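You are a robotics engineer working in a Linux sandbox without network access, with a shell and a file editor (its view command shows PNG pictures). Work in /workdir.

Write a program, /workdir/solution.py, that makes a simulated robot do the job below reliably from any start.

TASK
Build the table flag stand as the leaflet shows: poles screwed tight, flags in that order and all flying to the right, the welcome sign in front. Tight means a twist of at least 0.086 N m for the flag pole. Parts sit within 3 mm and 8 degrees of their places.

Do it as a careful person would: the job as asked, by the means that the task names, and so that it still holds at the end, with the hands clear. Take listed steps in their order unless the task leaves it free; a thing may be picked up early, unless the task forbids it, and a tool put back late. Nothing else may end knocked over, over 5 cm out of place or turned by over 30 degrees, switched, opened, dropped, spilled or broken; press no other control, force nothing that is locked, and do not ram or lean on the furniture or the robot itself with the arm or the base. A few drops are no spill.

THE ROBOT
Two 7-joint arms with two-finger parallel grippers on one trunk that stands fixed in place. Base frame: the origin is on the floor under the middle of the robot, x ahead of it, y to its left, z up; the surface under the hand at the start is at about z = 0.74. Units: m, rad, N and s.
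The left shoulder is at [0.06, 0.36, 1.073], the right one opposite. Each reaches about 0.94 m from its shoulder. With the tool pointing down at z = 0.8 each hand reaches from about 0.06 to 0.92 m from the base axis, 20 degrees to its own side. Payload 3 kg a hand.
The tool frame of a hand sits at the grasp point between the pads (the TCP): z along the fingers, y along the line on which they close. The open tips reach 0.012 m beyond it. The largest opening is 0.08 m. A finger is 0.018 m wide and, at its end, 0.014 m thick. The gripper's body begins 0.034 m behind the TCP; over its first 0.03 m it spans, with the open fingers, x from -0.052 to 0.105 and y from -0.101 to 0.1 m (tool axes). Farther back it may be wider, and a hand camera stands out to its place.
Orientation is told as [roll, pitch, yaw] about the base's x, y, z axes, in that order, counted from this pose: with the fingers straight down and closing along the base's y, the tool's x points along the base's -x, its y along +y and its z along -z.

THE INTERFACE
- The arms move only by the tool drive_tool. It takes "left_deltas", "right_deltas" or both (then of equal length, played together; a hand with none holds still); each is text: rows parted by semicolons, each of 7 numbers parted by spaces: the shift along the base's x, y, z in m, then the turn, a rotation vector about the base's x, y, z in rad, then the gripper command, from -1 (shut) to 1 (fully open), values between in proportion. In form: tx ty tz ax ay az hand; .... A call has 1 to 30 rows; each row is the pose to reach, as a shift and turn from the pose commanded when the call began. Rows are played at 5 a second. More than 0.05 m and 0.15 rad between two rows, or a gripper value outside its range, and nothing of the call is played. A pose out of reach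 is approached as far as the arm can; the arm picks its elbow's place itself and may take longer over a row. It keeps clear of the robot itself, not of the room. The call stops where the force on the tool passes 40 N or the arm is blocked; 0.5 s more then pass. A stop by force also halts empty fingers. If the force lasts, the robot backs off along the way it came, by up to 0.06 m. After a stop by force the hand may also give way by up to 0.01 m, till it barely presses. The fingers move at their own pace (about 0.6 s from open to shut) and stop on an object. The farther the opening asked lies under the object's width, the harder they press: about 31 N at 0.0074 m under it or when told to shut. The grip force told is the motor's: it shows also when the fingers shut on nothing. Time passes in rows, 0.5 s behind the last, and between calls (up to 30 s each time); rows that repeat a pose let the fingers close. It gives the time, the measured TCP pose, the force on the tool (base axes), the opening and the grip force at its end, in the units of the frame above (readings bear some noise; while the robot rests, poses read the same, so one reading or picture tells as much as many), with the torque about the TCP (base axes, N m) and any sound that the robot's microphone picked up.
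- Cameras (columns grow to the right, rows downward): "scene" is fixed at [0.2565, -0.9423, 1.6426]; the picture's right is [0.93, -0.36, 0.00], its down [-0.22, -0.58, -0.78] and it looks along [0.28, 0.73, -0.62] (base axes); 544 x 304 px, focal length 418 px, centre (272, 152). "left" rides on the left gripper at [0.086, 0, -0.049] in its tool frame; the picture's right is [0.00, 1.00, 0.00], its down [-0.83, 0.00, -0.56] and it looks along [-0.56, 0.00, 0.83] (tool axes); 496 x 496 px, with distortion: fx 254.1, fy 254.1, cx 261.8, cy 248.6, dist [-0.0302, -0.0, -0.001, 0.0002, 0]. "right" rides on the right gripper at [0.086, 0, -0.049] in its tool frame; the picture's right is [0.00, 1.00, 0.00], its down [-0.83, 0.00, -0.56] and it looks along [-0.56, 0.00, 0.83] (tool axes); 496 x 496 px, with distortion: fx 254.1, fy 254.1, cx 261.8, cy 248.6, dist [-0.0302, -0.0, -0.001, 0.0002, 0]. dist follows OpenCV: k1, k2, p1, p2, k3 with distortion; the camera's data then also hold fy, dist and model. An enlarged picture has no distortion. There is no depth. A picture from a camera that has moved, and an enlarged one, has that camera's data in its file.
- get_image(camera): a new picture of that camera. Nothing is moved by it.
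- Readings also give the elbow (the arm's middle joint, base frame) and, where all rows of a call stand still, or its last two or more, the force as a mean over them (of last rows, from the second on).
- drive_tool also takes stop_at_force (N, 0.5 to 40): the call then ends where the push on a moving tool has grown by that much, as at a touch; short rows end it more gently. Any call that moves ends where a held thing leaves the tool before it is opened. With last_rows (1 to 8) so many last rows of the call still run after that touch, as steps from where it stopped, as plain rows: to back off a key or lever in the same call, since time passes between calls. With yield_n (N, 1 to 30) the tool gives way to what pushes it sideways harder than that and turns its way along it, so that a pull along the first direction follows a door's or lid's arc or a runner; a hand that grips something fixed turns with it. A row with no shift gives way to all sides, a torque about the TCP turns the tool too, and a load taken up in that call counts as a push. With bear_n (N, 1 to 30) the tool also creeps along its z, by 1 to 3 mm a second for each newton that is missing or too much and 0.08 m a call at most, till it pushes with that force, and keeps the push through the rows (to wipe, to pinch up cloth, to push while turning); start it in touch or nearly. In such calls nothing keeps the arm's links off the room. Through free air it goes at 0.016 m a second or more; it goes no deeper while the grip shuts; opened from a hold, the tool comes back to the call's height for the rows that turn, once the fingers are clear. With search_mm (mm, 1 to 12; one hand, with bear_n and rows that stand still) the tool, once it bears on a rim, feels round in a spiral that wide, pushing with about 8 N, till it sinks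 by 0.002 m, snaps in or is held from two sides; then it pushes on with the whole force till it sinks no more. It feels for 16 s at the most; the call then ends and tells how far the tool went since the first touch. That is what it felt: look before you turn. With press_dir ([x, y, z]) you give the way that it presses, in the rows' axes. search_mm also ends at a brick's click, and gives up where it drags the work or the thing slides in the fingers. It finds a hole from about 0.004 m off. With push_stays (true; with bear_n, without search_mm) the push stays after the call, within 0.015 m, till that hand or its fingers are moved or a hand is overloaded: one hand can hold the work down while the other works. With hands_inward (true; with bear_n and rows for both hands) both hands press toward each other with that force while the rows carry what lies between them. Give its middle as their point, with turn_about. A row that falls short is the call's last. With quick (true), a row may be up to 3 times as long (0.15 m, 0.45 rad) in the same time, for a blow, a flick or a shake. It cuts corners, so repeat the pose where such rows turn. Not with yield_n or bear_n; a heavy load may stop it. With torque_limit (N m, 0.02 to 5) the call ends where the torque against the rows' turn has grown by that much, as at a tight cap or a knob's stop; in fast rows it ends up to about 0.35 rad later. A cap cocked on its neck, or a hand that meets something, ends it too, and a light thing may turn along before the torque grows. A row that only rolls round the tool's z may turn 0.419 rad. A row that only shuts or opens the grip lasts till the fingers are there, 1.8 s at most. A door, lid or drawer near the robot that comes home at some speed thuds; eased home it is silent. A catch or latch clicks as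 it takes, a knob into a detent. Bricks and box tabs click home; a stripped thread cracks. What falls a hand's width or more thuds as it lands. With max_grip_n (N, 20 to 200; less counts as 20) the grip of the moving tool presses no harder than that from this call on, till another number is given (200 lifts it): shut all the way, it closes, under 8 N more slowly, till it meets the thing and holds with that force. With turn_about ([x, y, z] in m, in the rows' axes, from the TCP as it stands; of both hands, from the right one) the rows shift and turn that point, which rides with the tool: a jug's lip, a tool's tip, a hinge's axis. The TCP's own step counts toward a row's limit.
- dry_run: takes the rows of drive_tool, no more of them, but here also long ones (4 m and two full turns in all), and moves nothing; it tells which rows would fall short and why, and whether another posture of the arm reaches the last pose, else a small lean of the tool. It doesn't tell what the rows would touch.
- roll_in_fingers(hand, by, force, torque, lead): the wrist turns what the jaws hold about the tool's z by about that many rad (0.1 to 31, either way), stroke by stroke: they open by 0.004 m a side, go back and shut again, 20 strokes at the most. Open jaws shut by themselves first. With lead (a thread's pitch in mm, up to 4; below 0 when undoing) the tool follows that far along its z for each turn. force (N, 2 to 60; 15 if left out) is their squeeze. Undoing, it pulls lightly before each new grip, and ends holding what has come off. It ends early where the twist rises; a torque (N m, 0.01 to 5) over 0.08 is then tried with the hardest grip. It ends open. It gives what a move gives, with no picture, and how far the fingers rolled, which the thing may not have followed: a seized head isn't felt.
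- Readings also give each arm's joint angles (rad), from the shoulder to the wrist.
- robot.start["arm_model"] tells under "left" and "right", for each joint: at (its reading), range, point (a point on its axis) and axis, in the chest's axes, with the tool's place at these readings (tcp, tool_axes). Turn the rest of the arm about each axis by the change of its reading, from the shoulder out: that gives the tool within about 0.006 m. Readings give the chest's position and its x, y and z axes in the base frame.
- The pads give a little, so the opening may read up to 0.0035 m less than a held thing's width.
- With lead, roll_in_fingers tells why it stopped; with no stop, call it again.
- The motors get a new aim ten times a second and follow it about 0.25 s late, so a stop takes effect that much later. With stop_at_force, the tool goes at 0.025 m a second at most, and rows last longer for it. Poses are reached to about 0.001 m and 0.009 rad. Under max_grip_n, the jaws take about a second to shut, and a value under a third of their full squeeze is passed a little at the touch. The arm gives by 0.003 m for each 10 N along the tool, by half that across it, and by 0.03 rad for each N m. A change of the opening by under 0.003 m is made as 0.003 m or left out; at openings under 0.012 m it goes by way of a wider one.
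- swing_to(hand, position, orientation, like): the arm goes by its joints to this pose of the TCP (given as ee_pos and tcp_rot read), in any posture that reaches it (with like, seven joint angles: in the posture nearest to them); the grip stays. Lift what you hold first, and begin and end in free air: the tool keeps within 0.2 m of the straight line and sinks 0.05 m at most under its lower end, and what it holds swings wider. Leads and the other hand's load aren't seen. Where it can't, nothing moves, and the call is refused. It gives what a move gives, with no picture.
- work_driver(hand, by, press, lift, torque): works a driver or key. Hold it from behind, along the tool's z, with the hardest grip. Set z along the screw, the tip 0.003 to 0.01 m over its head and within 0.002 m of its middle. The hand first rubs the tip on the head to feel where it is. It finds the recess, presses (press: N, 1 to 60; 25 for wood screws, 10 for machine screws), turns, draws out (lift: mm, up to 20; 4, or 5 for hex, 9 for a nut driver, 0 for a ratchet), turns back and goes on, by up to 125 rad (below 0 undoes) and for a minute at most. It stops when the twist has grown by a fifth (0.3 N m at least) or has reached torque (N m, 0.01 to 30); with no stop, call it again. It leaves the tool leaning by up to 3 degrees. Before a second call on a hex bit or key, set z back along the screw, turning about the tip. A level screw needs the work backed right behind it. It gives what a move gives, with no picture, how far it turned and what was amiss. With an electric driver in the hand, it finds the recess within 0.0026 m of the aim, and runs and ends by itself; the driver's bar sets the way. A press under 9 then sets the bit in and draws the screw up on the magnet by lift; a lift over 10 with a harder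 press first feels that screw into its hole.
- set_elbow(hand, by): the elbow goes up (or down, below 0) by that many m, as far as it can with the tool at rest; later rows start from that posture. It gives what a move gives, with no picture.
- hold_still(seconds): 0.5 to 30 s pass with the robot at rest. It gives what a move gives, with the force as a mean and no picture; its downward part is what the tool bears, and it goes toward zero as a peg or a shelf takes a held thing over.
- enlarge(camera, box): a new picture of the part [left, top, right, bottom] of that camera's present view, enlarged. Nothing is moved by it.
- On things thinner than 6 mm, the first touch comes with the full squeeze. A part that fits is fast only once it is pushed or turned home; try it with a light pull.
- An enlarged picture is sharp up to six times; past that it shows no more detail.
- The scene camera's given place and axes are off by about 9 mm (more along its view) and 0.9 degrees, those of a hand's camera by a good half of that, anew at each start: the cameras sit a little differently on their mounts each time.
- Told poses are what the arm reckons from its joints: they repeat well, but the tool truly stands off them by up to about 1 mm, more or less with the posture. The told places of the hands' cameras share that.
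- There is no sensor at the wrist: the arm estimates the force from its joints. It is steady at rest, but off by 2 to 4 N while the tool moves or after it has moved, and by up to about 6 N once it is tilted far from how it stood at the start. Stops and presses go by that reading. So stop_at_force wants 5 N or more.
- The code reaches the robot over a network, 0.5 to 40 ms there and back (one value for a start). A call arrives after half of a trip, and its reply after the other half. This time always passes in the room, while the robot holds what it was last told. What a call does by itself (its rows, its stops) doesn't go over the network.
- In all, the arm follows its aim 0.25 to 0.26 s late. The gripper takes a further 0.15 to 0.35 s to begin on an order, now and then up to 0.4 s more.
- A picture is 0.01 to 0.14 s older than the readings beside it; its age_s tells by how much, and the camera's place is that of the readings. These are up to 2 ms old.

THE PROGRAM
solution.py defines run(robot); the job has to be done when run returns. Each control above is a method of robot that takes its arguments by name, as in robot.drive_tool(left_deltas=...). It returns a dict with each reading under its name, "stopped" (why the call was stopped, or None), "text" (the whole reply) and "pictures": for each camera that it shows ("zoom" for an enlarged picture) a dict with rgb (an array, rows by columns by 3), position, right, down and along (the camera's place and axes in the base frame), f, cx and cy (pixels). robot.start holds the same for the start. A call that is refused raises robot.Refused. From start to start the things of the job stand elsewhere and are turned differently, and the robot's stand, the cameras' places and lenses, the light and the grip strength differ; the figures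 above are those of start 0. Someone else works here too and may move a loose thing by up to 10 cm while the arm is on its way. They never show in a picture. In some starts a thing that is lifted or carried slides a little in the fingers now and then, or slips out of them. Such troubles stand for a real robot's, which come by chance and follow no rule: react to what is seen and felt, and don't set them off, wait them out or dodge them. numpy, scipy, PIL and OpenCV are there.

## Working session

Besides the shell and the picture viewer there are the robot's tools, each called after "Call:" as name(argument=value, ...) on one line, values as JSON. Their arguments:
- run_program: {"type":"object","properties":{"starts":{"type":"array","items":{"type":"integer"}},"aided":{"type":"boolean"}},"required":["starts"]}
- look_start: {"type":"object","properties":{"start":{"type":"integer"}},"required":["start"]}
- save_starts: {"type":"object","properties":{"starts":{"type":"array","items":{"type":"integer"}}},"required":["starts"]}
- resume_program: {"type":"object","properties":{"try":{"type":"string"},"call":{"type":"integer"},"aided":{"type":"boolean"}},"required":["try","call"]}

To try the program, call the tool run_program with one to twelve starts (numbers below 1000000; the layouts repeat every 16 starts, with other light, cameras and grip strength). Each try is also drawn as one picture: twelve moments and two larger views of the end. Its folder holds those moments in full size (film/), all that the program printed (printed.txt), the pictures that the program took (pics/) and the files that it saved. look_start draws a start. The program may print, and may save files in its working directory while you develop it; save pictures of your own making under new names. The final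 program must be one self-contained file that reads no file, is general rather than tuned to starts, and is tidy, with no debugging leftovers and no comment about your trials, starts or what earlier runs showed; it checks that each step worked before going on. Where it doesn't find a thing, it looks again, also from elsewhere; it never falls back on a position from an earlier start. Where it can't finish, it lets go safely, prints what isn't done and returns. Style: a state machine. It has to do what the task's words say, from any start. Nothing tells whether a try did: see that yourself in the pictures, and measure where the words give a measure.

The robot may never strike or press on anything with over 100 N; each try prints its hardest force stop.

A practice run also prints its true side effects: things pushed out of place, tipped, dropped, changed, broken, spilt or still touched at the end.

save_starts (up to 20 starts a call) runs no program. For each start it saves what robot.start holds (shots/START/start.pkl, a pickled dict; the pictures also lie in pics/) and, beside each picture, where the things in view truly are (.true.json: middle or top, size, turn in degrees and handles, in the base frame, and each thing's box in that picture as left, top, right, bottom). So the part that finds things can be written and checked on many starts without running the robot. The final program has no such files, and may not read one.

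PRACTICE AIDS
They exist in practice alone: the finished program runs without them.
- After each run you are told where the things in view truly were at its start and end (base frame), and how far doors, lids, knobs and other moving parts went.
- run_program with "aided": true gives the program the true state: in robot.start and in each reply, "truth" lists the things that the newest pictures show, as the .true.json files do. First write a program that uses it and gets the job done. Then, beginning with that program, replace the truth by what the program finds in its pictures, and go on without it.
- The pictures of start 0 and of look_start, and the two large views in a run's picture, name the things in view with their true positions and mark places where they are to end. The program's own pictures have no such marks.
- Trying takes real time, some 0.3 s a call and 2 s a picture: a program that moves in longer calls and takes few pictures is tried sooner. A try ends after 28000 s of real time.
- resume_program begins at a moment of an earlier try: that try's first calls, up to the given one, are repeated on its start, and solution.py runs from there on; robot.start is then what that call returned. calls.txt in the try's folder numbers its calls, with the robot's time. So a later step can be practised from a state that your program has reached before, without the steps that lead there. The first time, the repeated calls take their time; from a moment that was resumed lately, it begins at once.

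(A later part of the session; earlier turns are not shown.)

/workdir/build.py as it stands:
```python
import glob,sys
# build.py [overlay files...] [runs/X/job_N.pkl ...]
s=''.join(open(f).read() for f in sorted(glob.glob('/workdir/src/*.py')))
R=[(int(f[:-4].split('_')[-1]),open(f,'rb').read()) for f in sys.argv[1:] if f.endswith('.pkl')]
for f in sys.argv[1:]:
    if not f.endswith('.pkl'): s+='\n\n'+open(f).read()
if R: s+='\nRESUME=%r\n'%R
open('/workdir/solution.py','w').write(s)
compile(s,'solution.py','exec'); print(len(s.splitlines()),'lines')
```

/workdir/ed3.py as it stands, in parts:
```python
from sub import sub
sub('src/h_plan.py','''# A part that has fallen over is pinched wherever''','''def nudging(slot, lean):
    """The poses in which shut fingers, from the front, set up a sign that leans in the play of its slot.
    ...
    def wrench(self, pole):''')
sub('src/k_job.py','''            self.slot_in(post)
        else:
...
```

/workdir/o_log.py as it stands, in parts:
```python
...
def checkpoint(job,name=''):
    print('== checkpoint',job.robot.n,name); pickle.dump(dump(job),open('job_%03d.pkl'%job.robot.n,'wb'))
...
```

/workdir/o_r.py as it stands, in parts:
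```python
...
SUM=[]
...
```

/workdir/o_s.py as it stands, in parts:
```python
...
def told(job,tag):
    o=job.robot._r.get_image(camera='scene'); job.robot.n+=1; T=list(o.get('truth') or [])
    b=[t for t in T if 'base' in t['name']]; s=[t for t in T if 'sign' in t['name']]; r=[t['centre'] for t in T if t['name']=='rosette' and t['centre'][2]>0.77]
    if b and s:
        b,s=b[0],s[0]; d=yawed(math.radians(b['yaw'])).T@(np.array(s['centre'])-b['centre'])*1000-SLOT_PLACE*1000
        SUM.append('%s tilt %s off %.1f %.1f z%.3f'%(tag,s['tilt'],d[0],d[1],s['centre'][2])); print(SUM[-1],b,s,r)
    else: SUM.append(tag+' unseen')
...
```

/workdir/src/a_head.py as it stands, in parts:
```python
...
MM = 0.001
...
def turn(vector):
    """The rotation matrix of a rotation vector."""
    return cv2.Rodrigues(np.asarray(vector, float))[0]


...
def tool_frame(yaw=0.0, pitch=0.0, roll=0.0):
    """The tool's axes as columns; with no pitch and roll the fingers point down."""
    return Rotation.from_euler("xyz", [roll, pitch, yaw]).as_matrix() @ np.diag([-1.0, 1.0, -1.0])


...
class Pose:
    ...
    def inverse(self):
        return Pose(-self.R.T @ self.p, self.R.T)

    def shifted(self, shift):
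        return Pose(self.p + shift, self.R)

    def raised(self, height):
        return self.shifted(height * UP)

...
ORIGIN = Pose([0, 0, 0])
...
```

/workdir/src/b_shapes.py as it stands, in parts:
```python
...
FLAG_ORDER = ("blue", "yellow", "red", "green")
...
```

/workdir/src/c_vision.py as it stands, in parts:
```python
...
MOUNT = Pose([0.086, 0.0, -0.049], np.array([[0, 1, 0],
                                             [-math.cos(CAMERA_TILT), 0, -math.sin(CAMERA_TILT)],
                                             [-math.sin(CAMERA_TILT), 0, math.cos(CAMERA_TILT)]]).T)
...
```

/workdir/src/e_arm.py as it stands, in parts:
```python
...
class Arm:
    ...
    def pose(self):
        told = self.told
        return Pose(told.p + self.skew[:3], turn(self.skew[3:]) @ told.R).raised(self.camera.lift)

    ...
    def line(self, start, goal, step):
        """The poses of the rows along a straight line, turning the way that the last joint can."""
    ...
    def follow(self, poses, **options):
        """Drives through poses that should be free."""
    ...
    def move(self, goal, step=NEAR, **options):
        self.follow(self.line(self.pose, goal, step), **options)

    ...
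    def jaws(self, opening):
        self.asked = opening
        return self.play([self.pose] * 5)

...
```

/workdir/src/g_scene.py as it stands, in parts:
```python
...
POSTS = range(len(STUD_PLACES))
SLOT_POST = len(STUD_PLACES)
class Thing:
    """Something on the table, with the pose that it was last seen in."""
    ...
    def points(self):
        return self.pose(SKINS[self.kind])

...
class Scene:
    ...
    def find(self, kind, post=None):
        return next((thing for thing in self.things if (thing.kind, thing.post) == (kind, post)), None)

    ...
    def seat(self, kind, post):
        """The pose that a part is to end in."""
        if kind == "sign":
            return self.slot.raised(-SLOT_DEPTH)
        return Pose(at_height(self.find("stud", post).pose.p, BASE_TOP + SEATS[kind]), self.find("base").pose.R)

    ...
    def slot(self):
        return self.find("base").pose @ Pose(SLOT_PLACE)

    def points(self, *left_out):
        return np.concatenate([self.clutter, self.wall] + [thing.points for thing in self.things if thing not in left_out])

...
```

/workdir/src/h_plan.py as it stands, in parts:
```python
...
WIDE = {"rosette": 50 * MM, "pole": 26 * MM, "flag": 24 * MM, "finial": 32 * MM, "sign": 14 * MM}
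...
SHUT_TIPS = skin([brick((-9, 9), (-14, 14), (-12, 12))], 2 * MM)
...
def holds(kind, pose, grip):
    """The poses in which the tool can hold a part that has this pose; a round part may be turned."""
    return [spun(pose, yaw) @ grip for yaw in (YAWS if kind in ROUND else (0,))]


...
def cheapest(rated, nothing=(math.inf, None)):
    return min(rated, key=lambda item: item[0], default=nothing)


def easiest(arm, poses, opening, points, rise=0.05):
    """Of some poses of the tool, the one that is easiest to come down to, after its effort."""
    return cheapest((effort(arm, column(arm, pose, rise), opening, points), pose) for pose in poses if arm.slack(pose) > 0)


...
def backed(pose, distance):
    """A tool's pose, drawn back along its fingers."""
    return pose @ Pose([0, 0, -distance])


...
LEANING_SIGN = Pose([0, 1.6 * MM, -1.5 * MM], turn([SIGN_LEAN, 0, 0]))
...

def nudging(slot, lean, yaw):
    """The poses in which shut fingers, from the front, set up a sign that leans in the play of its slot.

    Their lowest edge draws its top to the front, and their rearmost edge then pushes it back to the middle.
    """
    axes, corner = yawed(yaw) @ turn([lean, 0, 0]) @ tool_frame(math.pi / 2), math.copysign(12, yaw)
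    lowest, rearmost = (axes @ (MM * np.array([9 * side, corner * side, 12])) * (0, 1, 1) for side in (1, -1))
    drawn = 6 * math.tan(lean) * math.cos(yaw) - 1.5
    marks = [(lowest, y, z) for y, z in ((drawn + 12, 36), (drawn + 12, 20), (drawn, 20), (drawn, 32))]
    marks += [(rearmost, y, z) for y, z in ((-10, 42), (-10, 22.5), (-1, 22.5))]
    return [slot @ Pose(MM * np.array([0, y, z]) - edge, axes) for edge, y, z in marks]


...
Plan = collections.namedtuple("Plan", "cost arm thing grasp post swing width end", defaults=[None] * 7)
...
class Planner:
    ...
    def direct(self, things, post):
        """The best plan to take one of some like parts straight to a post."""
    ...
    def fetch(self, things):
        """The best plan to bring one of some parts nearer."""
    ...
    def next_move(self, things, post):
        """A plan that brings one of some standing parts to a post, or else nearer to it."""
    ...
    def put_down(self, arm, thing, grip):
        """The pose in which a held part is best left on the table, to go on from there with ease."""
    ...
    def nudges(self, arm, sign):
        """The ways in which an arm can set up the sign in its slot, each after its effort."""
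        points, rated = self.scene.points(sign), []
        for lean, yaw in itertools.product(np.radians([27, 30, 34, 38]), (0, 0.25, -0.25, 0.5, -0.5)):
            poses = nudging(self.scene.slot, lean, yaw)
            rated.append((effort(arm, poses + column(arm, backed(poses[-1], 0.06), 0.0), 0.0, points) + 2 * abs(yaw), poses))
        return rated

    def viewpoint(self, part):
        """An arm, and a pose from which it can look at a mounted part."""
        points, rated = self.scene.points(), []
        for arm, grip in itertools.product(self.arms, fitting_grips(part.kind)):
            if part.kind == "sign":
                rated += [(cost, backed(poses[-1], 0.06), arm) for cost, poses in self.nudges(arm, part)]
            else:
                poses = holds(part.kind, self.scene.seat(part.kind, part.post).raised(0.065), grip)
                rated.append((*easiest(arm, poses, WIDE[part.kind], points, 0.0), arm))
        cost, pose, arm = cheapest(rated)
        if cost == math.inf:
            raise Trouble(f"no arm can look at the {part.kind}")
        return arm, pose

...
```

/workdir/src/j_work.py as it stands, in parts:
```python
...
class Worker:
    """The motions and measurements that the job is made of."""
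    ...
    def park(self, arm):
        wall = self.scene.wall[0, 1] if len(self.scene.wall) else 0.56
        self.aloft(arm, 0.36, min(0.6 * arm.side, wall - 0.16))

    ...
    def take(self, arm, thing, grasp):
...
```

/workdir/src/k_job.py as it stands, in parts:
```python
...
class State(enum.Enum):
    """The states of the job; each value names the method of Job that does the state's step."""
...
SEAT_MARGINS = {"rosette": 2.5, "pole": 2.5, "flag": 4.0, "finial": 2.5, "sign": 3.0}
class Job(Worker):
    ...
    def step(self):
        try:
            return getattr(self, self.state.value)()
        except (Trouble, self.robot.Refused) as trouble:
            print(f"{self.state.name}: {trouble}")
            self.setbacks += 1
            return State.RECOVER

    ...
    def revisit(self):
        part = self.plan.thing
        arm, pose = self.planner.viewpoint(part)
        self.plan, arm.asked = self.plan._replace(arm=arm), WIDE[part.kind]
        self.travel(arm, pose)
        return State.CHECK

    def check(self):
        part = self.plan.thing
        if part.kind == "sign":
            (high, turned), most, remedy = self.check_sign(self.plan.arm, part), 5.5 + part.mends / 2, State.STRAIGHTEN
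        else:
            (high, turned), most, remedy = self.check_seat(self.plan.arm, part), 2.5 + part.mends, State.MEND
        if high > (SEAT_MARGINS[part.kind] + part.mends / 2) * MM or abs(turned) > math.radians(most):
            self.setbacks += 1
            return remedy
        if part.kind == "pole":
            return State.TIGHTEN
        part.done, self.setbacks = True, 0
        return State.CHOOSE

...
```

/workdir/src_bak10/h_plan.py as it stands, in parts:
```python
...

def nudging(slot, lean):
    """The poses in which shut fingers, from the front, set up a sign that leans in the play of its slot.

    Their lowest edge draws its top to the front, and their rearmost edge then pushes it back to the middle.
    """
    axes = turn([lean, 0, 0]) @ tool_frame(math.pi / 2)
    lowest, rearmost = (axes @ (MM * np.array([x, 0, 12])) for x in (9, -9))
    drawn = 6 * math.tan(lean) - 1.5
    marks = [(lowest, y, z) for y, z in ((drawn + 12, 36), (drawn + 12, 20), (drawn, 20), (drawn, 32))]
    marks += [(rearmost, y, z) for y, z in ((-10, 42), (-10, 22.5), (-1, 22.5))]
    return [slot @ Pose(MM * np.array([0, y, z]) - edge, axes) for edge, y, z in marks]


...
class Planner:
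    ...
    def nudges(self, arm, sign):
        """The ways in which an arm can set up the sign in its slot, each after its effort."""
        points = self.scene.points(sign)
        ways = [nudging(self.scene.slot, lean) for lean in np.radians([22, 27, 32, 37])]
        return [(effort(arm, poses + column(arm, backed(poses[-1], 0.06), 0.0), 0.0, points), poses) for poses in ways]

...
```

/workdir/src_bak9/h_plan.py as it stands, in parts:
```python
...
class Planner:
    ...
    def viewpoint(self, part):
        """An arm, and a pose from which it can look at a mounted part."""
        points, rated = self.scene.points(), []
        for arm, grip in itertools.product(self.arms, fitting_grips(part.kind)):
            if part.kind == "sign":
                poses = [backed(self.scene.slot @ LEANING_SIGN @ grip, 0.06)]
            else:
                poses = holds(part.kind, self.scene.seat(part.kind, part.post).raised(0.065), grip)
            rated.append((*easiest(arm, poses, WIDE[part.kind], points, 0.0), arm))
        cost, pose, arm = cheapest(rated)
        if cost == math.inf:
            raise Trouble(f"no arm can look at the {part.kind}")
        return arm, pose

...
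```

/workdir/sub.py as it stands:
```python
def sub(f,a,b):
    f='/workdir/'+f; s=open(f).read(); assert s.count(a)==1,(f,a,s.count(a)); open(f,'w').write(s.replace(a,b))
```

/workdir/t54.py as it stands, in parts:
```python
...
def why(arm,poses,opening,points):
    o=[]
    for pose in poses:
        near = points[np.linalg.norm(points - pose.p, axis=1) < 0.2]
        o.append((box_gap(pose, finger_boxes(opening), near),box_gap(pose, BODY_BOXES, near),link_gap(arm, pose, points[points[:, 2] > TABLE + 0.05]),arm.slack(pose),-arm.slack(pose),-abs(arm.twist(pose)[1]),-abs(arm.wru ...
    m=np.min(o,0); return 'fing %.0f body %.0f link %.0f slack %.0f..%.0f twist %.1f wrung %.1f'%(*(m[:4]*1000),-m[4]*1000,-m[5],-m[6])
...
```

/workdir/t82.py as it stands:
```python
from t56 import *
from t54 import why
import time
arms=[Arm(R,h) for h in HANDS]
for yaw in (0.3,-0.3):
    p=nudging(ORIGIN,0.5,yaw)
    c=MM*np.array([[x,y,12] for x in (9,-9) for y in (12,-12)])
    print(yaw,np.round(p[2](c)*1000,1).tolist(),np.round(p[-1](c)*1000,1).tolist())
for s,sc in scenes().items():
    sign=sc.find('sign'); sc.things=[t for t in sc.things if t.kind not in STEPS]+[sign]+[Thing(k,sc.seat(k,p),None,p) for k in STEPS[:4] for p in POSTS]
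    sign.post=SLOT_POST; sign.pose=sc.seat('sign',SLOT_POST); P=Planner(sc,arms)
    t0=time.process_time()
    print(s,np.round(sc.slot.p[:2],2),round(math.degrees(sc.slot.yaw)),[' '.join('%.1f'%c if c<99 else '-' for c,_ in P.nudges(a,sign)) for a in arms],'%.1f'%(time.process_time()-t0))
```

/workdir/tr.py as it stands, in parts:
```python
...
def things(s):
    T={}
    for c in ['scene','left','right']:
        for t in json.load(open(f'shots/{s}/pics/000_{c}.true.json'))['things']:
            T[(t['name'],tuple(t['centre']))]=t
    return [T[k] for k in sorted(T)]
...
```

```bash
cd /workdir && cp src_bak10/h_plan.py src/ && cat > ed4.py <<'EOF'
from sub import sub
sub('src/h_plan.py','''def nudging(slot, lean):''','''def nudging(slot, lean, yaw):''')
sub('src/h_plan.py','''    axes = turn([lean, 0, 0]) @ tool_frame(math.pi / 2)
    lowest, rearmost = (axes @ (MM * np.array([x, 0, 12])) for x in (9, -9))
''','''    axes = turn([lean, 0, 0]) @ tool_frame(yaw)
    tips = SHUT_TIPS @ axes.T * (0, 1, 1)
    lowest, rearmost = tips[tips[:, 2].argmin()], tips[tips[:, 1].argmax()]
''')
sub('src/h_plan.py','''        ways = [nudging(self.scene.slot, lean) for lean in np.radians([22, 27, 32, 37])]
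''','''        ways = [nudging(self.scene.slot, *np.radians(way)) for way in ((27, 90), (30, 90), (34, 90), (38, 90), (40,0),(44,0),(48, 0),(52,0), (40,180),(44,180),(48, 180),(52,180))]
''')
EOF
python ed4.py && python build.py && sed -i '/^for yaw in/,/print(yaw/d' t82.py && cat >> t82.py <<'EOF'
    if s in(4,5):
        for a in arms:
            for c,p in P.nudges(a,sign): print(why(a,p,0.0,sc.points(sign)), np.round(sc.slot.inverse()((backed(p[-1],0.06)@MOUNT).p),2))
print(np.round(nudging(ORIGIN,0.5,math.pi/2)[2].p*1000,1), SHUT_TIPS.min(0),SHUT_TIPS.max(0))
EOF
python t82.py
```

```text
2784 lines
0 [0.56 0.05] -87 ['3.0 2.5 - - - - - - - - - -', '3.0 2.5 2.1 - - - - - - - - -'] 0.4
1 [0.59 0.15] -90 ['2.9 2.4 - - - - - - - - - -', '3.0 2.5 2.1 1.8 - - - - - - - -'] 0.4
2 [0.53 0.05] -90 ['3.0 2.5 - - - - - - - - - -', '3.0 2.5 - - - - - - - - - -'] 0.3
3 [0.53 0.05] -90 ['3.0 2.5 - - - - - - - - - -', '3.0 2.5 - - - - - - - - - -'] 0.3
4 [0.47 0.06] -94 ['3.0 - - - - - - - - - - -', '- - - - - - - - - - - -'] 0.2
fing 15 body 3 link 36 slack 332..367 twist 1.4 wrung 2.5 [-0.   -0.14  0.09]
fing 14 body 6 link 43 slack 336..371 twist 1.4 wrung 2.8 [-0.   -0.14  0.08]
fing 13 body 10 link 52 slack 341..375 twist 1.4 wrung 2.9 [-0.   -0.15  0.07]
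fing 12 body 14 link 51 slack 344..378 twist 1.4 wrung 2.9 [-0.   -0.15  0.06]
fing 9 body 0 link 51 slack 344..381 twist 0.3 wrung 1.3 [-0.09 -0.09  0.11]
fing 8 body 0 link 58 slack 346..382 twist 0.3 wrung 1.3 [-0.09 -0.1   0.1 ]
fing 6 body -2 link 68 slack 348..382 twist 0.3 wrung 1.3 [-0.09 -0.1   0.09]
fing 4 body -10 link 78 slack 349..382 twist 0.3 wrung 1.3 [-0.09 -0.1   0.09]
fing 9 body 0 link 51 slack 344..381 twist 2.9 wrung 4.4 [ 0.09 -0.09  0.11]
fing 8 body 0 link 58 slack 346..382 twist 2.9 wrung 4.4 [ 0.09 -0.1   0.1 ]
fing 6 body -2 link 68 slack 348..382 twist 2.9 wrung 4.4 [ 0.09 -0.1   0.09]
fing 4 body -10 link 78 slack 349..382 twist 2.9 wrung 4.4 [ 0.09 -0.1   0.09]
fing 15 body 3 link 36 slack 240..264 twist 1.7 wrung 2.6 [-0.   -0.14  0.09]
fing 14 body 6 link 43 slack 243..267 twist 1.7 wrung 2.7 [-0.   -0.14  0.08]
fing 13 body 10 link 52 slack 247..271 twist 1.7 wrung 2.8 [-0.   -0.15  0.07]
fing 12 body 14 link 60 slack 250..273 twist 1.7 wrung 3.0 [-0.   -0.15  0.06]
fing 9 body 0 link 60 slack 251..276 twist 3.1 wrung 1.8 [-0.09 -0.09  0.11]
fing 8 body 0 link 67 slack 253..277 twist 3.1 wrung 1.7 [-0.09 -0.1   0.1 ]
fing 6 body -2 link 74 slack 255..278 twist 3.1 wrung 1.6 [-0.09 -0.1   0.09]
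fing 4 body -10 link 81 slack 256..278 twist 3.1 wrung 1.6 [-0.09 -0.1   0.09]
fing 9 body 0 link 60 slack 251..276 twist 0.1 wrung 1.5 [ 0.09 -0.09  0.11]
fing 8 body 0 link 67 slack 253..277 twist 0.1 wrung 1.6 [ 0.09 -0.1   0.1 ]
fing 6 body -2 link 74 slack 255..278 twist 0.1 wrung 1.6 [ 0.09 -0.1   0.09]
fing 4 body -10 link 81 slack 256..278 twist 0.1 wrung 1.6 [ 0.09 -0.1   0.09]
5 [0.5  0.21] -100 ['- - - - - - - - - - - -', '3.0 - - - - - - - - - - -'] 0.1
fing 15 body 3 link 36 slack 383..424 twist 0.9 wrung 2.4 [ 0.   -0.14  0.09]
fing 14 body 6 link 31 slack 386..427 twist 0.9 wrung 2.4 [ 0.   -0.14  0.08]
fing 13 body 10 link 28 slack 389..430 twist 0.9 wrung 2.4 [-0.   -0.15  0.07]
fing 12 body 14 link 40 slack 391..430 twist 0.9 wrung 2.4 [-0.   -0.15  0.06]
fing 9 body 0 link 44 slack 389..431 twist 0.6 wrung 0.9 [-0.09 -0.09  0.11]
fing 8 body 0 link 57 slack 388..428 twist 0.6 wrung 0.9 [-0.09 -0.1   0.1 ]
fing 6 body -2 link 69 slack 386..424 twist 0.6 wrung 0.9 [-0.09 -0.1   0.09]
fing 4 body -10 link 81 slack 383..419 twist 0.6 wrung 0.9 [-0.09 -0.1   0.09]
fing 9 body 0 link 44 slack 389..431 twist 2.5 wrung 4.0 [ 0.09 -0.09  0.11]
fing 8 body 0 link 57 slack 388..428 twist 2.5 wrung 4.0 [ 0.09 -0.1   0.1 ]
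fing 6 body -2 link 69 slack 386..424 twist 2.5 wrung 4.0 [ 0.09 -0.1   0.09]
fing 4 body -10 link 81 slack 383..419 twist 2.5 wrung 4.0 [ 0.09 -0.1   0.09]
fing 15 body 3 link 36 slack 103..119 twist 1.9 wrung 2.5 [ 0.   -0.14  0.09]
fing 14 body 6 link 43 slack 105..121 twist 1.9 wrung 2.6 [ 0.   -0.14  0.08]
fing 13 body 10 link 52 slack 108..123 twist 1.9 wrung 2.7 [-0.   -0.15  0.07]
fing 12 body 14 link 60 slack 110..125 twist 1.9 wrung 2.8 [-0.   -0.15  0.06]
fing 9 body 0 link 60 slack 111..126 twist 2.9 wrung 2.0 [-0.09 -0.09  0.11]
fing 8 body 0 link 67 slack 112..127 twist 2.9 wrung 1.9 [-0.09 -0.1   0.1 ]
fing 6 body -2 link 74 slack 113..127 twist 2.9 wrung 1.9 [-0.09 -0.1   0.09]
fing 4 body -10 link 81 slack 114..126 twist 2.9 wrung 1.8 [-0.09 -0.1   0.09]
fing 9 body 0 link 60 slack 111..126 twist 0.3 wrung 1.2 [ 0.09 -0.09  0.11]
fing 8 body 0 link 67 slack 112..127 twist 0.3 wrung 1.3 [ 0.09 -0.1   0.1 ]
fing 6 body -2 link 74 slack 113..127 twist 0.3 wrung 1.4 [ 0.09 -0.1   0.09]
fing 4 body -10 link 81 slack 114..126 twist 0.3 wrung 1.4 [ 0.09 -0.1   0.09]
6 [0.58 0.2 ] -90 ['2.9 2.4 - - - - - - - - - -', '3.0 2.5 2.1 1.8 - - - - - - - -'] 0.4
7 [0.59 0.21] -89 ['2.9 2.4 2.1 - - - - - - - - -', '3.0 2.5 2.1 1.8 - - - - - - - -'] 0.4
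8 [0.53 0.1 ] -90 ['3.0 2.5 - - - - - - - - - -', '3.0 2.5 - - - - - - - - - -'] 0.3
9 [0.62 0.1 ] -85 ['3.0 2.5 2.1 - - - - - - - - -', '3.0 2.5 2.0 1.8 - - - - - - - -'] 0.4
10 [ 0.45 -0.12] 101 ['- 2.4 2.0 1.7 - - - - - - - -', '- 2.9 2.3 1.9 - - - - - - - -'] 0.4
11 [0.53 0.06] -89 ['3.0 2.5 - - - - - - - - - -', '3.0 2.5 - - - - - - - - - -'] 0.3
12 [0.52 0.18] 67 ['3.0 2.5 2.1 1.8 - - - - - - - -', '2.9 2.4 2.0 1.7 - - - - - - - -'] 0.5
13 [0.59 0.26] -93 ['2.9 2.4 2.1 1.8 - - - - - - - -', '3.1 2.6 2.1 1.9 - - - - - - - -'] 0.4
14 [0.5  0.06] -21 ['- - - - - - - - - - - -', '2.8 2.3 1.9 1.6 - - - - - - - -'] 0.3
15 [ 0.53 -0.05] -90 ['3.0 2.5 - - - - - - - - - -', '3.0 2.5 - - - - - - - - - -'] 0.3
[ 0.   3.9 34.8] [-0.01 -0.01 -0.01] [0.01 0.01 0.01]
```

```bash
cd /workdir && cp src_bak10/h_plan.py src/ && cat > ed4.py <<'EOF'
from sub import sub
sub('src/h_plan.py','np.radians([22, 27, 32, 37])','np.radians([27, 30, 34, 38])')
sub('src/h_plan.py','''                rated += [(cost, backed(poses[-1], 0.06), arm) for cost, poses in self.nudges(arm, part)]
            else:
                poses = holds(part.kind, self.scene.seat(part.kind, part.post).raised(0.065), grip)
                rated.append((*easiest(arm, poses, WIDE[part.kind], points, 0.0), arm))
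''','''                poses = [backed(self.scene.slot @ LEANING_SIGN @ grip, 0.06)]
            else:
                poses = holds(part.kind, self.scene.seat(part.kind, part.post).raised(0.065), grip)
            rated.append((*easiest(arm, poses, WIDE[part.kind], points, 0.0), arm))
        if part.kind == "sign":     # it shows best from where it can be set upright
            rated += [(cost - 10, backed(poses[-1], 0.06), arm) for arm in self.arms for cost, poses in self.nudges(arm, part)]
''')
sub('src/k_job.py','''        if high > (SEAT_MARGINS[part.kind] + part.mends / 2) * MM or abs(turned) > math.radians(most):''','''        if high > (SEAT_MARGINS[part.kind] + part.mends / 2) * MM or abs(turned) > math.radians(min(most, 7.5)):''')
EOF
python ed4.py && cat > o_s3.py <<'EOF'
_sg=Worker.check_sign
def check_sign(s,arm,part):
    h,t=_sg(s,arm,part); SUM.append('see %s h%.1f lean %.1f y%.1f'%(arm.name[0],h*1000,math.degrees(t),s.scene.slot.inverse()(part.pose.p)[1]*1000)); print(SUM[-1]); return h,t
Worker.check_sign=check_sign
def finish_sign(job):
    while job.scene.step is not None:
        if job.setbacks>4: return False
        job.state=job.step()
    return True
def main(job):
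    sc=job.scene
    while job.state is not State.CHOOSE: job.state=job.step()
    for post in (0,3):
        t=Thing('rosette',sc.seat('rosette',post),post=post); t.done=True; sc.things.append(t)
    while sc.step=='rosette' or job.state is not State.CHOOSE:
        if job.setbacks>3: return
        job.state=job.step()
    job.inspected=True
    sign=[t for t in sc.things if t.kind=='sign'][0]
    fakes=[Thing(kind,sc.seat(kind,post),FLAG_ORDER[post] if kind=='flag' else None,post) for kind in ('pole','flag','finial') for post in POSTS if not sc.find(kind,post)]
    for t in fakes: t.done=True
    if job.planner.direct([sign],SLOT_POST).cost>4:
        sc.things+=fakes; far=job.planner.next_move([sign],SLOT_POST).cost==math.inf; sc.things=[t for t in sc.things if t not in fakes]
        if far: p=job.planner.fetch([sign]); job.take(p.arm,sign,p.grasp); job.put_down()
    sc.things+=fakes
    if not finish_sign(job): return
    tilt_trials(job)
def tilt_trials(job):
    sc=job.scene; sign=[t for t in sc.things if t.kind=='sign'][0]
    arm=job.plan.arm; job.park(arm); told(job,'#0')
    for side in (1,-1):
        checkpoint(job,'force')
        job.plan=Plan(0.0,None,sign); job.revisit(); arm=job.plan.arm
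        poses=cheapest(job.planner.nudges(arm,sign))[1]; back=sc.slot.R[:,1]; arm.jaws(0.0)
        way=[poses[-3],poses[-2],poses[-1].shifted(6*MM*back)] if side>0 else [poses[-3],poses[0],poses[1],poses[2].shifted(-4*MM*back),poses[3].shifted(-4*MM*back)]
        arm.move(poses[-3],8*MM)
        arm.follow([row for a,b in itertools.pairwise([arm.pose]+way) for row in arm.line(a,b,2*MM)+[b]*2],stop_at_force=8)
        arm.move(backed(arm.pose,0.06),8*MM); job.park(arm); told(job,'forced%+d'%side)
        sign.done=False; sign.mends=0; job.state=State.CHOOSE
        if not finish_sign(job): return
        job.park(job.plan.arm); told(job,'after')
EOF
python build.py o_log.py o_r.py o_s3.py
```

```text
2956 lines
```

Call:
run_program(starts=[4,5,10,14], aided=true)

```text
start 4: the program ran to its end; ended at 369 s after 203 calls; force stops 0; side effects: none; picture: runs/058_start4/film.png
truly, at the start (base frame, m): weighted flag base middle [0.508, 0.063, 0.764], turned -94.0 degrees; rosette middle [0.769, 0.058, 0.744], turned 90.0 degrees; table flag middle [0.82, -0.078, 0.784], turned -94.0 degrees; ball finial middle [0.637, -0.221, 0.755], turned -29.0 degrees; rosette middle [0.64, 0.57, 0.744], turned -47.0 degrees; table flag middle [0.78, -0.075, 0.784], turned -94.0 degrees; ball finial middle [0.581, -0.193, 0.755], turned 134.0 degrees; rosette middle [0.534, 0.409, 0.744], turned 35.0 degrees; table flag middle [0.74, -0.073, 0.784], turned -94.0 degrees; ball finial middle [0.731, -0.234, 0.755], turned 157.0 degrees; rosette middle [0.386, 0.277, 0.744], turned 59.0 degrees; table flag middle [0.7, -0.07, 0.784], turned -94.0 degrees; ball finial middle [0.451, -0.266, 0.755], turned 25.0 degrees; welcome sign middle [0.655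, -0.073, 0.764], turned -94.0 degrees; flag pole middle [0.66, 0.457, 0.839], turned 98.0 degrees; flag pole middle [0.729, 0.466, 0.839], turned 98.0 degrees
truly, at the end (base frame, m): weighted flag base middle [0.508, 0.063, 0.764], turned -94.0 degrees; rosette middle [0.513, 0.012, 0.774], turned 116.0 degrees; table flag middle [0.82, -0.078, 0.784], turned -94.0 degrees; ball finial middle [0.637, -0.221, 0.755], turned -29.0 degrees; rosette middle [0.64, 0.57, 0.744], turned -47.0 degrees; table flag middle [0.78, -0.075, 0.784], turned -94.0 degrees; ball finial middle [0.581, -0.193, 0.755], turned 134.0 degrees; rosette middle [0.534, 0.409, 0.744], turned 35.0 degrees; table flag middle [0.74, -0.073, 0.784], turned -94.0 degrees; ball finial middle [0.731, -0.234, 0.755], turned 157.0 degrees; rosette middle [0.52, 0.112, 0.774], turned 123.0 degrees; table flag middle [0.7, -0.07, 0.784], turned -94.0 degrees; ball finial middle [0.451, -0.266, 0.755], turned 25.0 degrees; welcome sign middle [0.478, 0.064, 0.778], turned -94.0 degrees; flag pole middle [0.66, 0.457, 0.839], turned 98.0 degrees; flag pole middle [0.729, 0.466, 0.839], turned 98.0 degrees
                                                                                                                                                                                                                                                                                                                                                                                                                                                                                                                                                                                                                                                                                                                                                                                                                                                                                                                                                                                                                                                                                                                                                                                                                                                    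                                                                                                                                                                                                                                                                                                                                                                                                                                                                                                                                                                                                                                                                                                                                                                                                                                                                                                                           
SUM 203 17 w368 see l h-1.2 lean 9.0 y1.2; see l h-1.3 lean 8.7 y1.2; see l h-0.9 lean 5.0 y0.8; CRASH    ~~~~^^^^^
  File "solution.py", line 2942, in main
    tilt_trials(job)
    ~~~~~~~~~~~^^^^^
  File "solution.py", line 2945, in tilt_trials
    arm=job.plan.arm; job.park(arm); told(job,'#0')
                                     ^^^^
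NameError: name 'told' is not defined. Did you mean: 'holds'?

start 5: the program ran to its end; ended at 290 s after 172 calls; force stops 0; side effects: none; picture: runs/058_start5/film.png
truly, at the start (base frame, m): weighted flag base middle [0.529, 0.207, 0.764], turned -99.0 degrees; rosette middle [0.651, 0.321, 0.744], turned 83.0 degrees; table flag middle [0.815, 0.03, 0.784], turned -81.0 degrees; ball finial middle [0.518, -0.094, 0.755], turned 101.0 degrees; rosette middle [0.755, 0.259, 0.744], turned 58.0 degrees; table flag middle [0.775, 0.024, 0.784], turned -81.0 degrees; ball finial middle [0.686, 0.149, 0.755], turned 94.0 degrees; rosette middle [0.756, 0.173, 0.744], turned 23.0 degrees; table flag middle [0.736, 0.019, 0.784], turned -81.0 degrees; ball finial middle [0.506, -0.045, 0.755], turned 150.0 degrees; rosette middle [0.816, -0.134, 0.744], turned 175.0 degrees; table flag middle [0.696, 0.013, 0.784], turned -81.0 degrees; ball finial middle [0.736, -0.141, 0.755], turned 37.0 degrees; welcome sign middle [0.653, 0.001, 0.764], turned -81.0 degrees; flag pole middle [0.643, 0.546, 0.839], turned 81.0 degrees; flag pole middle [0.712, 0.534, 0.839], turned 81.0 degrees
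truly, at the end (base frame, m): weighted flag base middle [0.529, 0.207, 0.764], turned -99.0 degrees; rosette middle [0.651, 0.321, 0.744], turned 83.0 degrees; table flag middle [0.815, 0.03, 0.784], turned -81.0 degrees; rosette middle [0.545, 0.255, 0.774], turned 93.0 degrees; table flag middle [0.775, 0.024, 0.784], turned -81.0 degrees; ball finial middle [0.686, 0.149, 0.755], turned 94.0 degrees; rosette middle [0.528, 0.157, 0.774], turned 88.0 degrees; table flag middle [0.736, 0.019, 0.784], turned -81.0 degrees; ball finial middle [0.506, -0.045, 0.755], turned 150.0 degrees; rosette middle [0.816, -0.134, 0.744], turned 175.0 degrees; table flag middle [0.696, 0.013, 0.784], turned -81.0 degrees; ball finial middle [0.736, -0.141, 0.755], turned 37.0 degrees; welcome sign middle [0.5, 0.213, 0.778], turned -99.0 degrees; flag pole middle [0.643, 0.546, 0.839], turned 81.0 degrees; flag pole middle [0.712, 0.534, 0.839], turned 81.0 degrees; flag pole middle [0.632, 0.477, 0.839], turned 81.0 degrees
                                                                                                                                                                                                                                                                                                                                                                                                                                                                                                                                                                                                                                                                                                                                                                                                                                                                                                                                                                                                                                                                                                                                                                                                                                                                                                                                                                                                                        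                                                                                                                                                                                                                                                                                                                                                                                                                                                                                                                                                                                                                                                                                                                                                                                                                                                                   
SUM 172 16 w309 see r h-0.5 lean 10.4 y-0.9; 166!STRAIGHTEN sign: there is no room to set the sign upright; 168!SURVEY sign: the right arm could not rise (it fell short); 170!SURVEY sign: the right arm could not rise (it fell short); 172!SURVEY sign: the right arm could not rise (it fell short)

start 10: the program ran to its end; ended at 365 s after 219 calls; force stops 0; side effects: none; picture: runs/058_start10/film.png
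truly, at the start (base frame, m): weighted flag base middle [0.423, -0.127, 0.764], turned 101.0 degrees; rosette middle [0.825, 0.021, 0.744], turned 102.0 degrees; table flag middle [0.812, -0.25, 0.784], turned -92.0 degrees; ball finial middle [0.623, -0.383, 0.755], turned -107.0 degrees; rosette middle [0.731, 0.425, 0.744], turned -57.0 degrees; table flag middle [0.772, -0.248, 0.784], turned -92.0 degrees; ball finial middle [0.898, -0.117, 0.755], turned 120.0 degrees; rosette middle [0.589, 0.215, 0.744], turned 47.0 degrees; table flag middle [0.732, -0.246, 0.784], turned -92.0 degrees; ball finial middle [0.669, -0.407, 0.755], turned 31.0 degrees; rosette middle [0.717, -0.028, 0.744], turned -71.0 degrees; table flag middle [0.692, -0.245, 0.784], turned -92.0 degrees; ball finial middle [0.527, -0.504, 0.755], turned -1.0 degrees; welcome sign middle [0.647, -0.248, 0.764], turned -92.0 degrees; flag pole middle [0.738, 0.272, 0.839], turned 81.0 degrees; flag pole middle [0.807, 0.261, 0.839], turned 81.0 degrees
truly, at the end (base frame, m): weighted flag base middle [0.423, -0.127, 0.764], turned 101.0 degrees; rosette middle [0.825, 0.021, 0.744], turned 102.0 degrees; table flag middle [0.812, -0.25, 0.784], turned -92.0 degrees; ball finial middle [0.623, -0.383, 0.755], turned -107.0 degrees; rosette middle [0.731, 0.425, 0.744], turned -57.0 degrees; table flag middle [0.772, -0.248, 0.784], turned -92.0 degrees; ball finial middle [0.898, -0.117, 0.755], turned 120.0 degrees; rosette middle [0.425, -0.177, 0.774], turned 35.0 degrees; table flag middle [0.732, -0.246, 0.784], turned -92.0 degrees; ball finial middle [0.669, -0.407, 0.755], turned 31.0 degrees; rosette middle [0.406, -0.079, 0.774], turned -91.0 degrees; table flag middle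 [0.692, -0.245, 0.784], turned -92.0 degrees; ball finial middle [0.527, -0.504, 0.755], turned -1.0 degrees; welcome sign middle [0.452, -0.122, 0.778], turned 101.0 degrees; flag pole middle [0.738, 0.272, 0.839], turned 81.0 degrees; flag pole middle [0.807, 0.261, 0.839], turned 81.0 degrees
                                                                                                                                                                                                                                                                                                                                                                                                                                                                                                                                                                                                                                                                                                                                                                                                                                                                                                                                                                                                                                                                                                                                                                                                                                                                                                                                                                                                                                                                                                                                                                                                                                                                                                                                                                                                                                                                                                                                                                                                                                                                                                                                                                                   
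SUM 219 17 w372 107!TAKE rosette: the fingers missed the rosette; see l h-0.9 lean 5.1 y1.5; CRASH    ~~~~^^^^^
  File "solution.py", line 2942, in main
    tilt_trials(job)
    ~~~~~~~~~~~^^^^^
  File "solution.py", line 2945, in tilt_trials
    arm=job.plan.arm; job.park(arm); told(job,'#0')
                                     ^^^^
NameError: name 'told' is not defined. Did you mean: 'holds'?

start 14: the program ran to its end; ended at 300 s after 172 calls; force stops 0; side effects: none; picture: runs/058_start14/film.png
truly, at the start (base frame, m): weighted flag base middle [0.517, 0.092, 0.764], turned -21.0 degrees; rosette middle [0.518, 0.276, 0.744], turned 73.0 degrees; table flag middle [0.773, -0.125, 0.784], turned -91.0 degrees; ball finial middle [0.592, -0.24, 0.755], turned 111.0 degrees; rosette middle [0.711, 0.281, 0.744], turned 53.0 degrees; table flag middle [0.733, -0.125, 0.784], turned -91.0 degrees; ball finial middle [0.752, -0.002, 0.755], turned 6.0 degrees; rosette middle [0.639, 0.281, 0.744], turned 38.0 degrees; table flag middle [0.693, -0.125, 0.784], turned -91.0 degrees; ball finial middle [0.741, 0.082, 0.755], turned -93.0 degrees; rosette middle [0.802, 0.161, 0.744], turned 115.0 degrees; table flag middle [0.653, -0.124, 0.784], turned -91.0 degrees; ball finial middle [0.544, -0.121, 0.755], turned -33.0 degrees; welcome sign middle [0.608, -0.129, 0.764], turned -91.0 degrees; flag pole middle [0.626, 0.471, 0.839], turned 100.0 degrees; flag pole middle [0.694, 0.484, 0.839], turned 100.0 degrees
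truly, at the end (base frame, m): weighted flag base middle [0.517, 0.092, 0.764], turned -21.0 degrees; rosette middle [0.473, 0.118, 0.774], turned 82.0 degrees; table flag middle [0.773, -0.125, 0.784], turned -91.0 degrees; ball finial middle [0.592, -0.24, 0.755], turned 111.0 degrees; rosette middle [0.711, 0.281, 0.744], turned 53.0 degrees; table flag middle [0.733, -0.125, 0.784], turned -91.0 degrees; ball finial middle [0.752, -0.002, 0.755], turned 6.0 degrees; rosette middle [0.639, 0.281, 0.744], turned 38.0 degrees; table flag middle [0.693, -0.125, 0.784], turned -91.0 degrees; ball finial middle [0.741, 0.082, 0.755], turned -93.0 degrees; rosette middle [0.567, 0.081, 0.774], turned 46.0 degrees; table flag middle [0.653, -0.124, 0.784], turned -91.0 degrees; ball finial middle [0.544, -0.121, 0.755], turned -33.0 degrees; welcome sign middle [0.506, 0.064, 0.778], turned -21.0 degrees; flag pole middle [0.626, 0.471, 0.839], turned 100.0 degrees; flag pole middle [0.694, 0.484, 0.839], turned 100.0 degrees
                                                                                                                                                                                                                                                                                                                                                                                                                                                                                                                                                                                                                                                                                                                                                                                                                                                                                                                                                                                                                                                                                                                                                                                                                                                                                                                                                                                                              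                                                                                                                                                                                                                                                                                                                                                                                                                                                                                                                                                                                                                                                                                                                                                                                                                       
SUM 172 17 w303 see r h0.5 lean 3.6 y-0.9; CRASH    ~~~~^^^^^
  File "solution.py", line 2942, in main
    tilt_trials(job)
    ~~~~~~~~~~~^^^^^
  File "solution.py", line 2945, in tilt_trials
    arm=job.plan.arm; job.park(arm); told(job,'#0')
                                     ^^^^
NameError: name 'told' is not defined. Did you mean: 'holds'?
```

```bash
cd /workdir; tail -n 45 runs/058_start5/printed.txt | cut -c1-330 | grep -v '^ *$'; echo; tail -n 32 runs/058_start4/printed.txt | cut -c1-260 | grep -v '^ *$' | head -22; ls runs/058_start4/fit* runs/058_start5/fit* runs/058_start10/fit* runs/058_start14/fit* | grep jpg | sort -t_ -k2,2 | awk -F/ '{a[$2]=a[$2]" "$3} END{for(k in a) print k, substr(a[k],length(a[k])-200)}'
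```

```text
  #112 drive l n8 {'stop_at_force': 7} p[544.9, 255.1, 797.5] F[-0.3, -0.3, 1.8] T[0.1, -0.05, -0.07] op32.4 g30  
  #113 drive l n4 {'stop_at_force': 8} p[544.7, 254.5, 785.5] F[0.5, -0.5, 2.5] T[0.25, 0.07, -0.05] op32.4 g30  
== 115 CHECK t193 w193
  fit_118_9 q0.98 d[ 0.   -0.13 -0.19] r[-0.  0.  0.]
check rosette 1 -0.2 0.0
== 118 CHOOSE t196 w197
== 118 TAKE t196 w197 sign None right 3.0 [40.  0. 39.] tilt 15  
  #126 drive r n5 {'stop_at_force': 9} p[657.8, -38.4, 784.7] F[-0.6, 1.6, -1.0] T[-0.17, -0.22, -0.06] op14.0 g0  
== 128 PUT_DOWN t216 w219
  #133 drive r n21 {'stop_at_force': 8} p[371.7, -41.0, 783.5] F[-0.4, 1.3, 0.0] T[-0.17, 0.12, -0.1] op2.2 g30  
  #134 drive r n7 {'stop_at_force': 8} p[372.3, -40.9, 778.6] F[-1.1, 0.5, -0.9] T[0.08, -0.19, -0.16] op2.2 g30  
  #135 drive r n2 {'stop_at_force': 11} p[372.2, -40.7, 778.6] F[-1.5, 0.1, 3.2] T[0.08, -0.2, -0.16] op2.2 g30  
== 141 CHOOSE t244 w252
== 141 TAKE t244 w252 sign 4 right 2.2 [ 0.  0. 35.] tilt 0  
  #145 drive r n6 {'stop_at_force': 9} p[411.6, -29.9, 774.4] F[-2.0, 1.9, -0.9] T[-0.23, -0.25, -0.1] op13.8 g0  
== 147 FIT t253 w263
  fit_152_10 q0.92 d[-0.63  1.63 -0.08] r[ 0. -0. -0.]
  #159 drive r n6 {'stop_at_force': 8} p[472.2, 218.6, 795.0] F[-0.3, 0.6, -1.5] T[-0.08, 0.02, -0.19] op2.2 g30  
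  fit_160_11 q0.94 d[-0.01  0.26 -0.08] r[-0. -0. -0.]
  #162 drive r n22 {'stop_at_force': 15} p[489.4, 216.2, 809.3] F[-0.3, 0.5, -3.0] T[-0.32, 0.0, -0.25] op14.3 g0  
  #163 drive r n5 {'stop_at_force': 15} p[489.4, 216.2, 809.2] F[-0.3, 0.6, -3.1] T[-0.33, -0.01, -0.24] op14.3 g0  
== 164 REVISIT t282 w299
== 165 CHECK t283 w301
  fit_166_12 q0.91 d[-0.89 -1.76 -0.4 ] r[-181.  -14.   -9.]
  fit_166_13 q0.89 d[-0.63  0.74 -3.33] r[-134.   -4.    4.]
  fit_166_14 q0.90 d[-1.   -1.11 -0.81] r[-39. -11.  -7.]
see r h-0.5 lean 10.4 y-0.9
== 166 STRAIGHTEN t283 w302
!! 166 STRAIGHTEN: there is no room to set the sign upright ['straighten']
   text: ["right joints allow a turn about the tool's z of: [2.618, -4.189]"] [[-0.672, -0.541, -0.002, 2.475, -0.002, 1.21, -0.672], [1.319, 0.74, -0.229, 1.716, -0.962, 0.752, 0.503]]
== 166 RECOVER t283 w302
== 167 SURVEY t286 w304
!! 168 SURVEY: the right arm could not rise (it fell short) ['photograph', 'make_way', 'park', 'aloft', 'swing_over']
   text: ['right hand out of reach, approached as far as the arm can: row 1 (row 1: the arm would meet the other arm; short by 0.023 m and 0.0 rad)', "right joints allow a turn about the tool's z of: [0.698, -4.189]"] [[-0.672, -0.541, -0.002, 2.475, -0.002, 1.21, -0.672], [1.381, 0.604, -0.192, 1.785, -0.929, 0.86, 0.49]]
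== 168 RECOVER t287 w305
== 169 SURVEY t288 w306
!! 170 SURVEY: the right arm could not rise (it fell short) ['photograph', 'make_way', 'park', 'aloft', 'swing_over']
   text: ['right hand out of reach, approached as far as the arm can: row 1 (row 1: the arm would meet the other arm; short by 0.024 m and 0.0 rad)', "right joints allow a turn about the tool's z of: [0.698, -4.189]"] [[-0.672, -0.541, -0.002, 2.475, -0.002, 1.21, -0.672], [1.381, 0.604, -0.192, 1.785, -0.929, 0.86, 0.49]]
== 170 RECOVER t288 w307
== 171 SURVEY t289 w308
!! 172 SURVEY: the right arm could not rise (it fell short) ['photograph', 'make_way', 'park', 'aloft', 'swing_over']
   text: ['right hand out of reach, approached as far as the arm can: row 1 (row 1: the arm would meet the other arm; short by 0.024 m and 0.0 rad)', "right joints allow a turn about the tool's z of: [0.698, -4.189]"] [[-0.672, -0.541, -0.002, 2.475, -0.002, 1.21, -0.672], [1.381, 0.604, -0.192, 1.785, -0.929, 0.86, 0.49]]
SUM 172 16 w309 see r h-0.5 lean 10.4 y-0.9; 166!STRAIGHTEN sign: there is no room to set the sign upright; 168!SURVEY sign: the right arm could not rise (it fell short); 170!SURVEY sign: the right arm could not rise (it fell short); 172!SURVEY sign: the right arm could not rise (it fell short)

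  #196 drive l n22 {'stop_at_force': 14} p[494.1, 63.3, 820.6] F[-2.6, -2.5, 0.7] T[0.08, -0.17, -0.1] op0.0 g27  
  #197 drive l n22 {'stop_at_force': 14} p[482.7, 64.4, 812.7] F[-1.1, -2.4, -0.6] T[0.05, -0.15, 0.08] op0.0 g27  
  #198 drive l n22 {'stop_at_force': 14} p[455.3, 66.4, 814.3] F[-2.4, -2.2, 0.6] T[0.05, -0.13, 0.1] op0.0 g27  
  #199 drive l n18 {'stop_at_force': 14} p[464.0, 65.9, 799.0] F[-1.8, -1.9, 0.0] T[0.07, -0.17, 0.04] op0.0 g27  
== 200 CHECK t361 w362
  fit_201_18 q0.97 d[-0.47  0.4  -0.92] r[-87.   3.  -0.]
  fit_201_19 q0.88 d[-0.48  3.22  1.59] r[-28.   3.  -1.]
  fit_201_20 q0.95 d[-0.47  0.47 -0.7 ] r[54.  3. -0.]
see l h-0.9 lean 5.0 y0.8
Traceback (most recent call last):
  File "solution.py", line 2911, in run
    try: main(job)
         ~~~~^^^^^
  File "solution.py", line 2942, in main
    tilt_trials(job)
    ~~~~~~~~~~~^^^^^
  File "solution.py", line 2945, in tilt_trials
    arm=job.plan.arm; job.park(arm); told(job,'#0')
                                     ^^^^
NameError: name 'told' is not defined. Did you mean: 'holds'?
SUM 203 17 w368 see l h-1.2 lean 9.0 y1.2; see l h-1.3 lean 8.7 y1.2; see l h-0.9 lean 5.0 y0.8; CRASH    ~~~~^^^^^
  File "solution.py", line 2942, in main
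058_start10 149_6.jpg fit_149_7.jpg fit_149_8.jpg fit_149_9.jpg fit_155_10.jpg fit_162_11.jpg fit_164_12.jpg fit_164_13.jpg fit_172_14.jpg fit_207_15.jpg fit_211_16.jpg fit_217_17.jpg fit_217_18.jpg fit_217_19.jpg
058_start4 22_7.jpg fit_122_8.jpg fit_131_9.jpg fit_167_10.jpg fit_171_11.jpg fit_177_12.jpg fit_177_13.jpg fit_177_14.jpg fit_189_15.jpg fit_189_16.jpg fit_189_17.jpg fit_201_18.jpg fit_201_19.jpg fit_201_20.jpg
058_start5  fit_089_1.jpg fit_091_2.jpg fit_091_3.jpg fit_099_4.jpg fit_103_5.jpg fit_108_6.jpg fit_110_7.jpg fit_110_8.jpg fit_118_9.jpg fit_152_10.jpg fit_160_11.jpg fit_166_12.jpg fit_166_13.jpg fit_166_14.jpg
058_start14  fit_089_1.jpg fit_091_2.jpg fit_091_3.jpg fit_100_4.jpg fit_104_5.jpg fit_109_6.jpg fit_111_7.jpg fit_111_8.jpg fit_123_9.jpg fit_156_10.jpg fit_164_11.jpg fit_170_12.jpg fit_170_13.jpg fit_170_14.jpg
```

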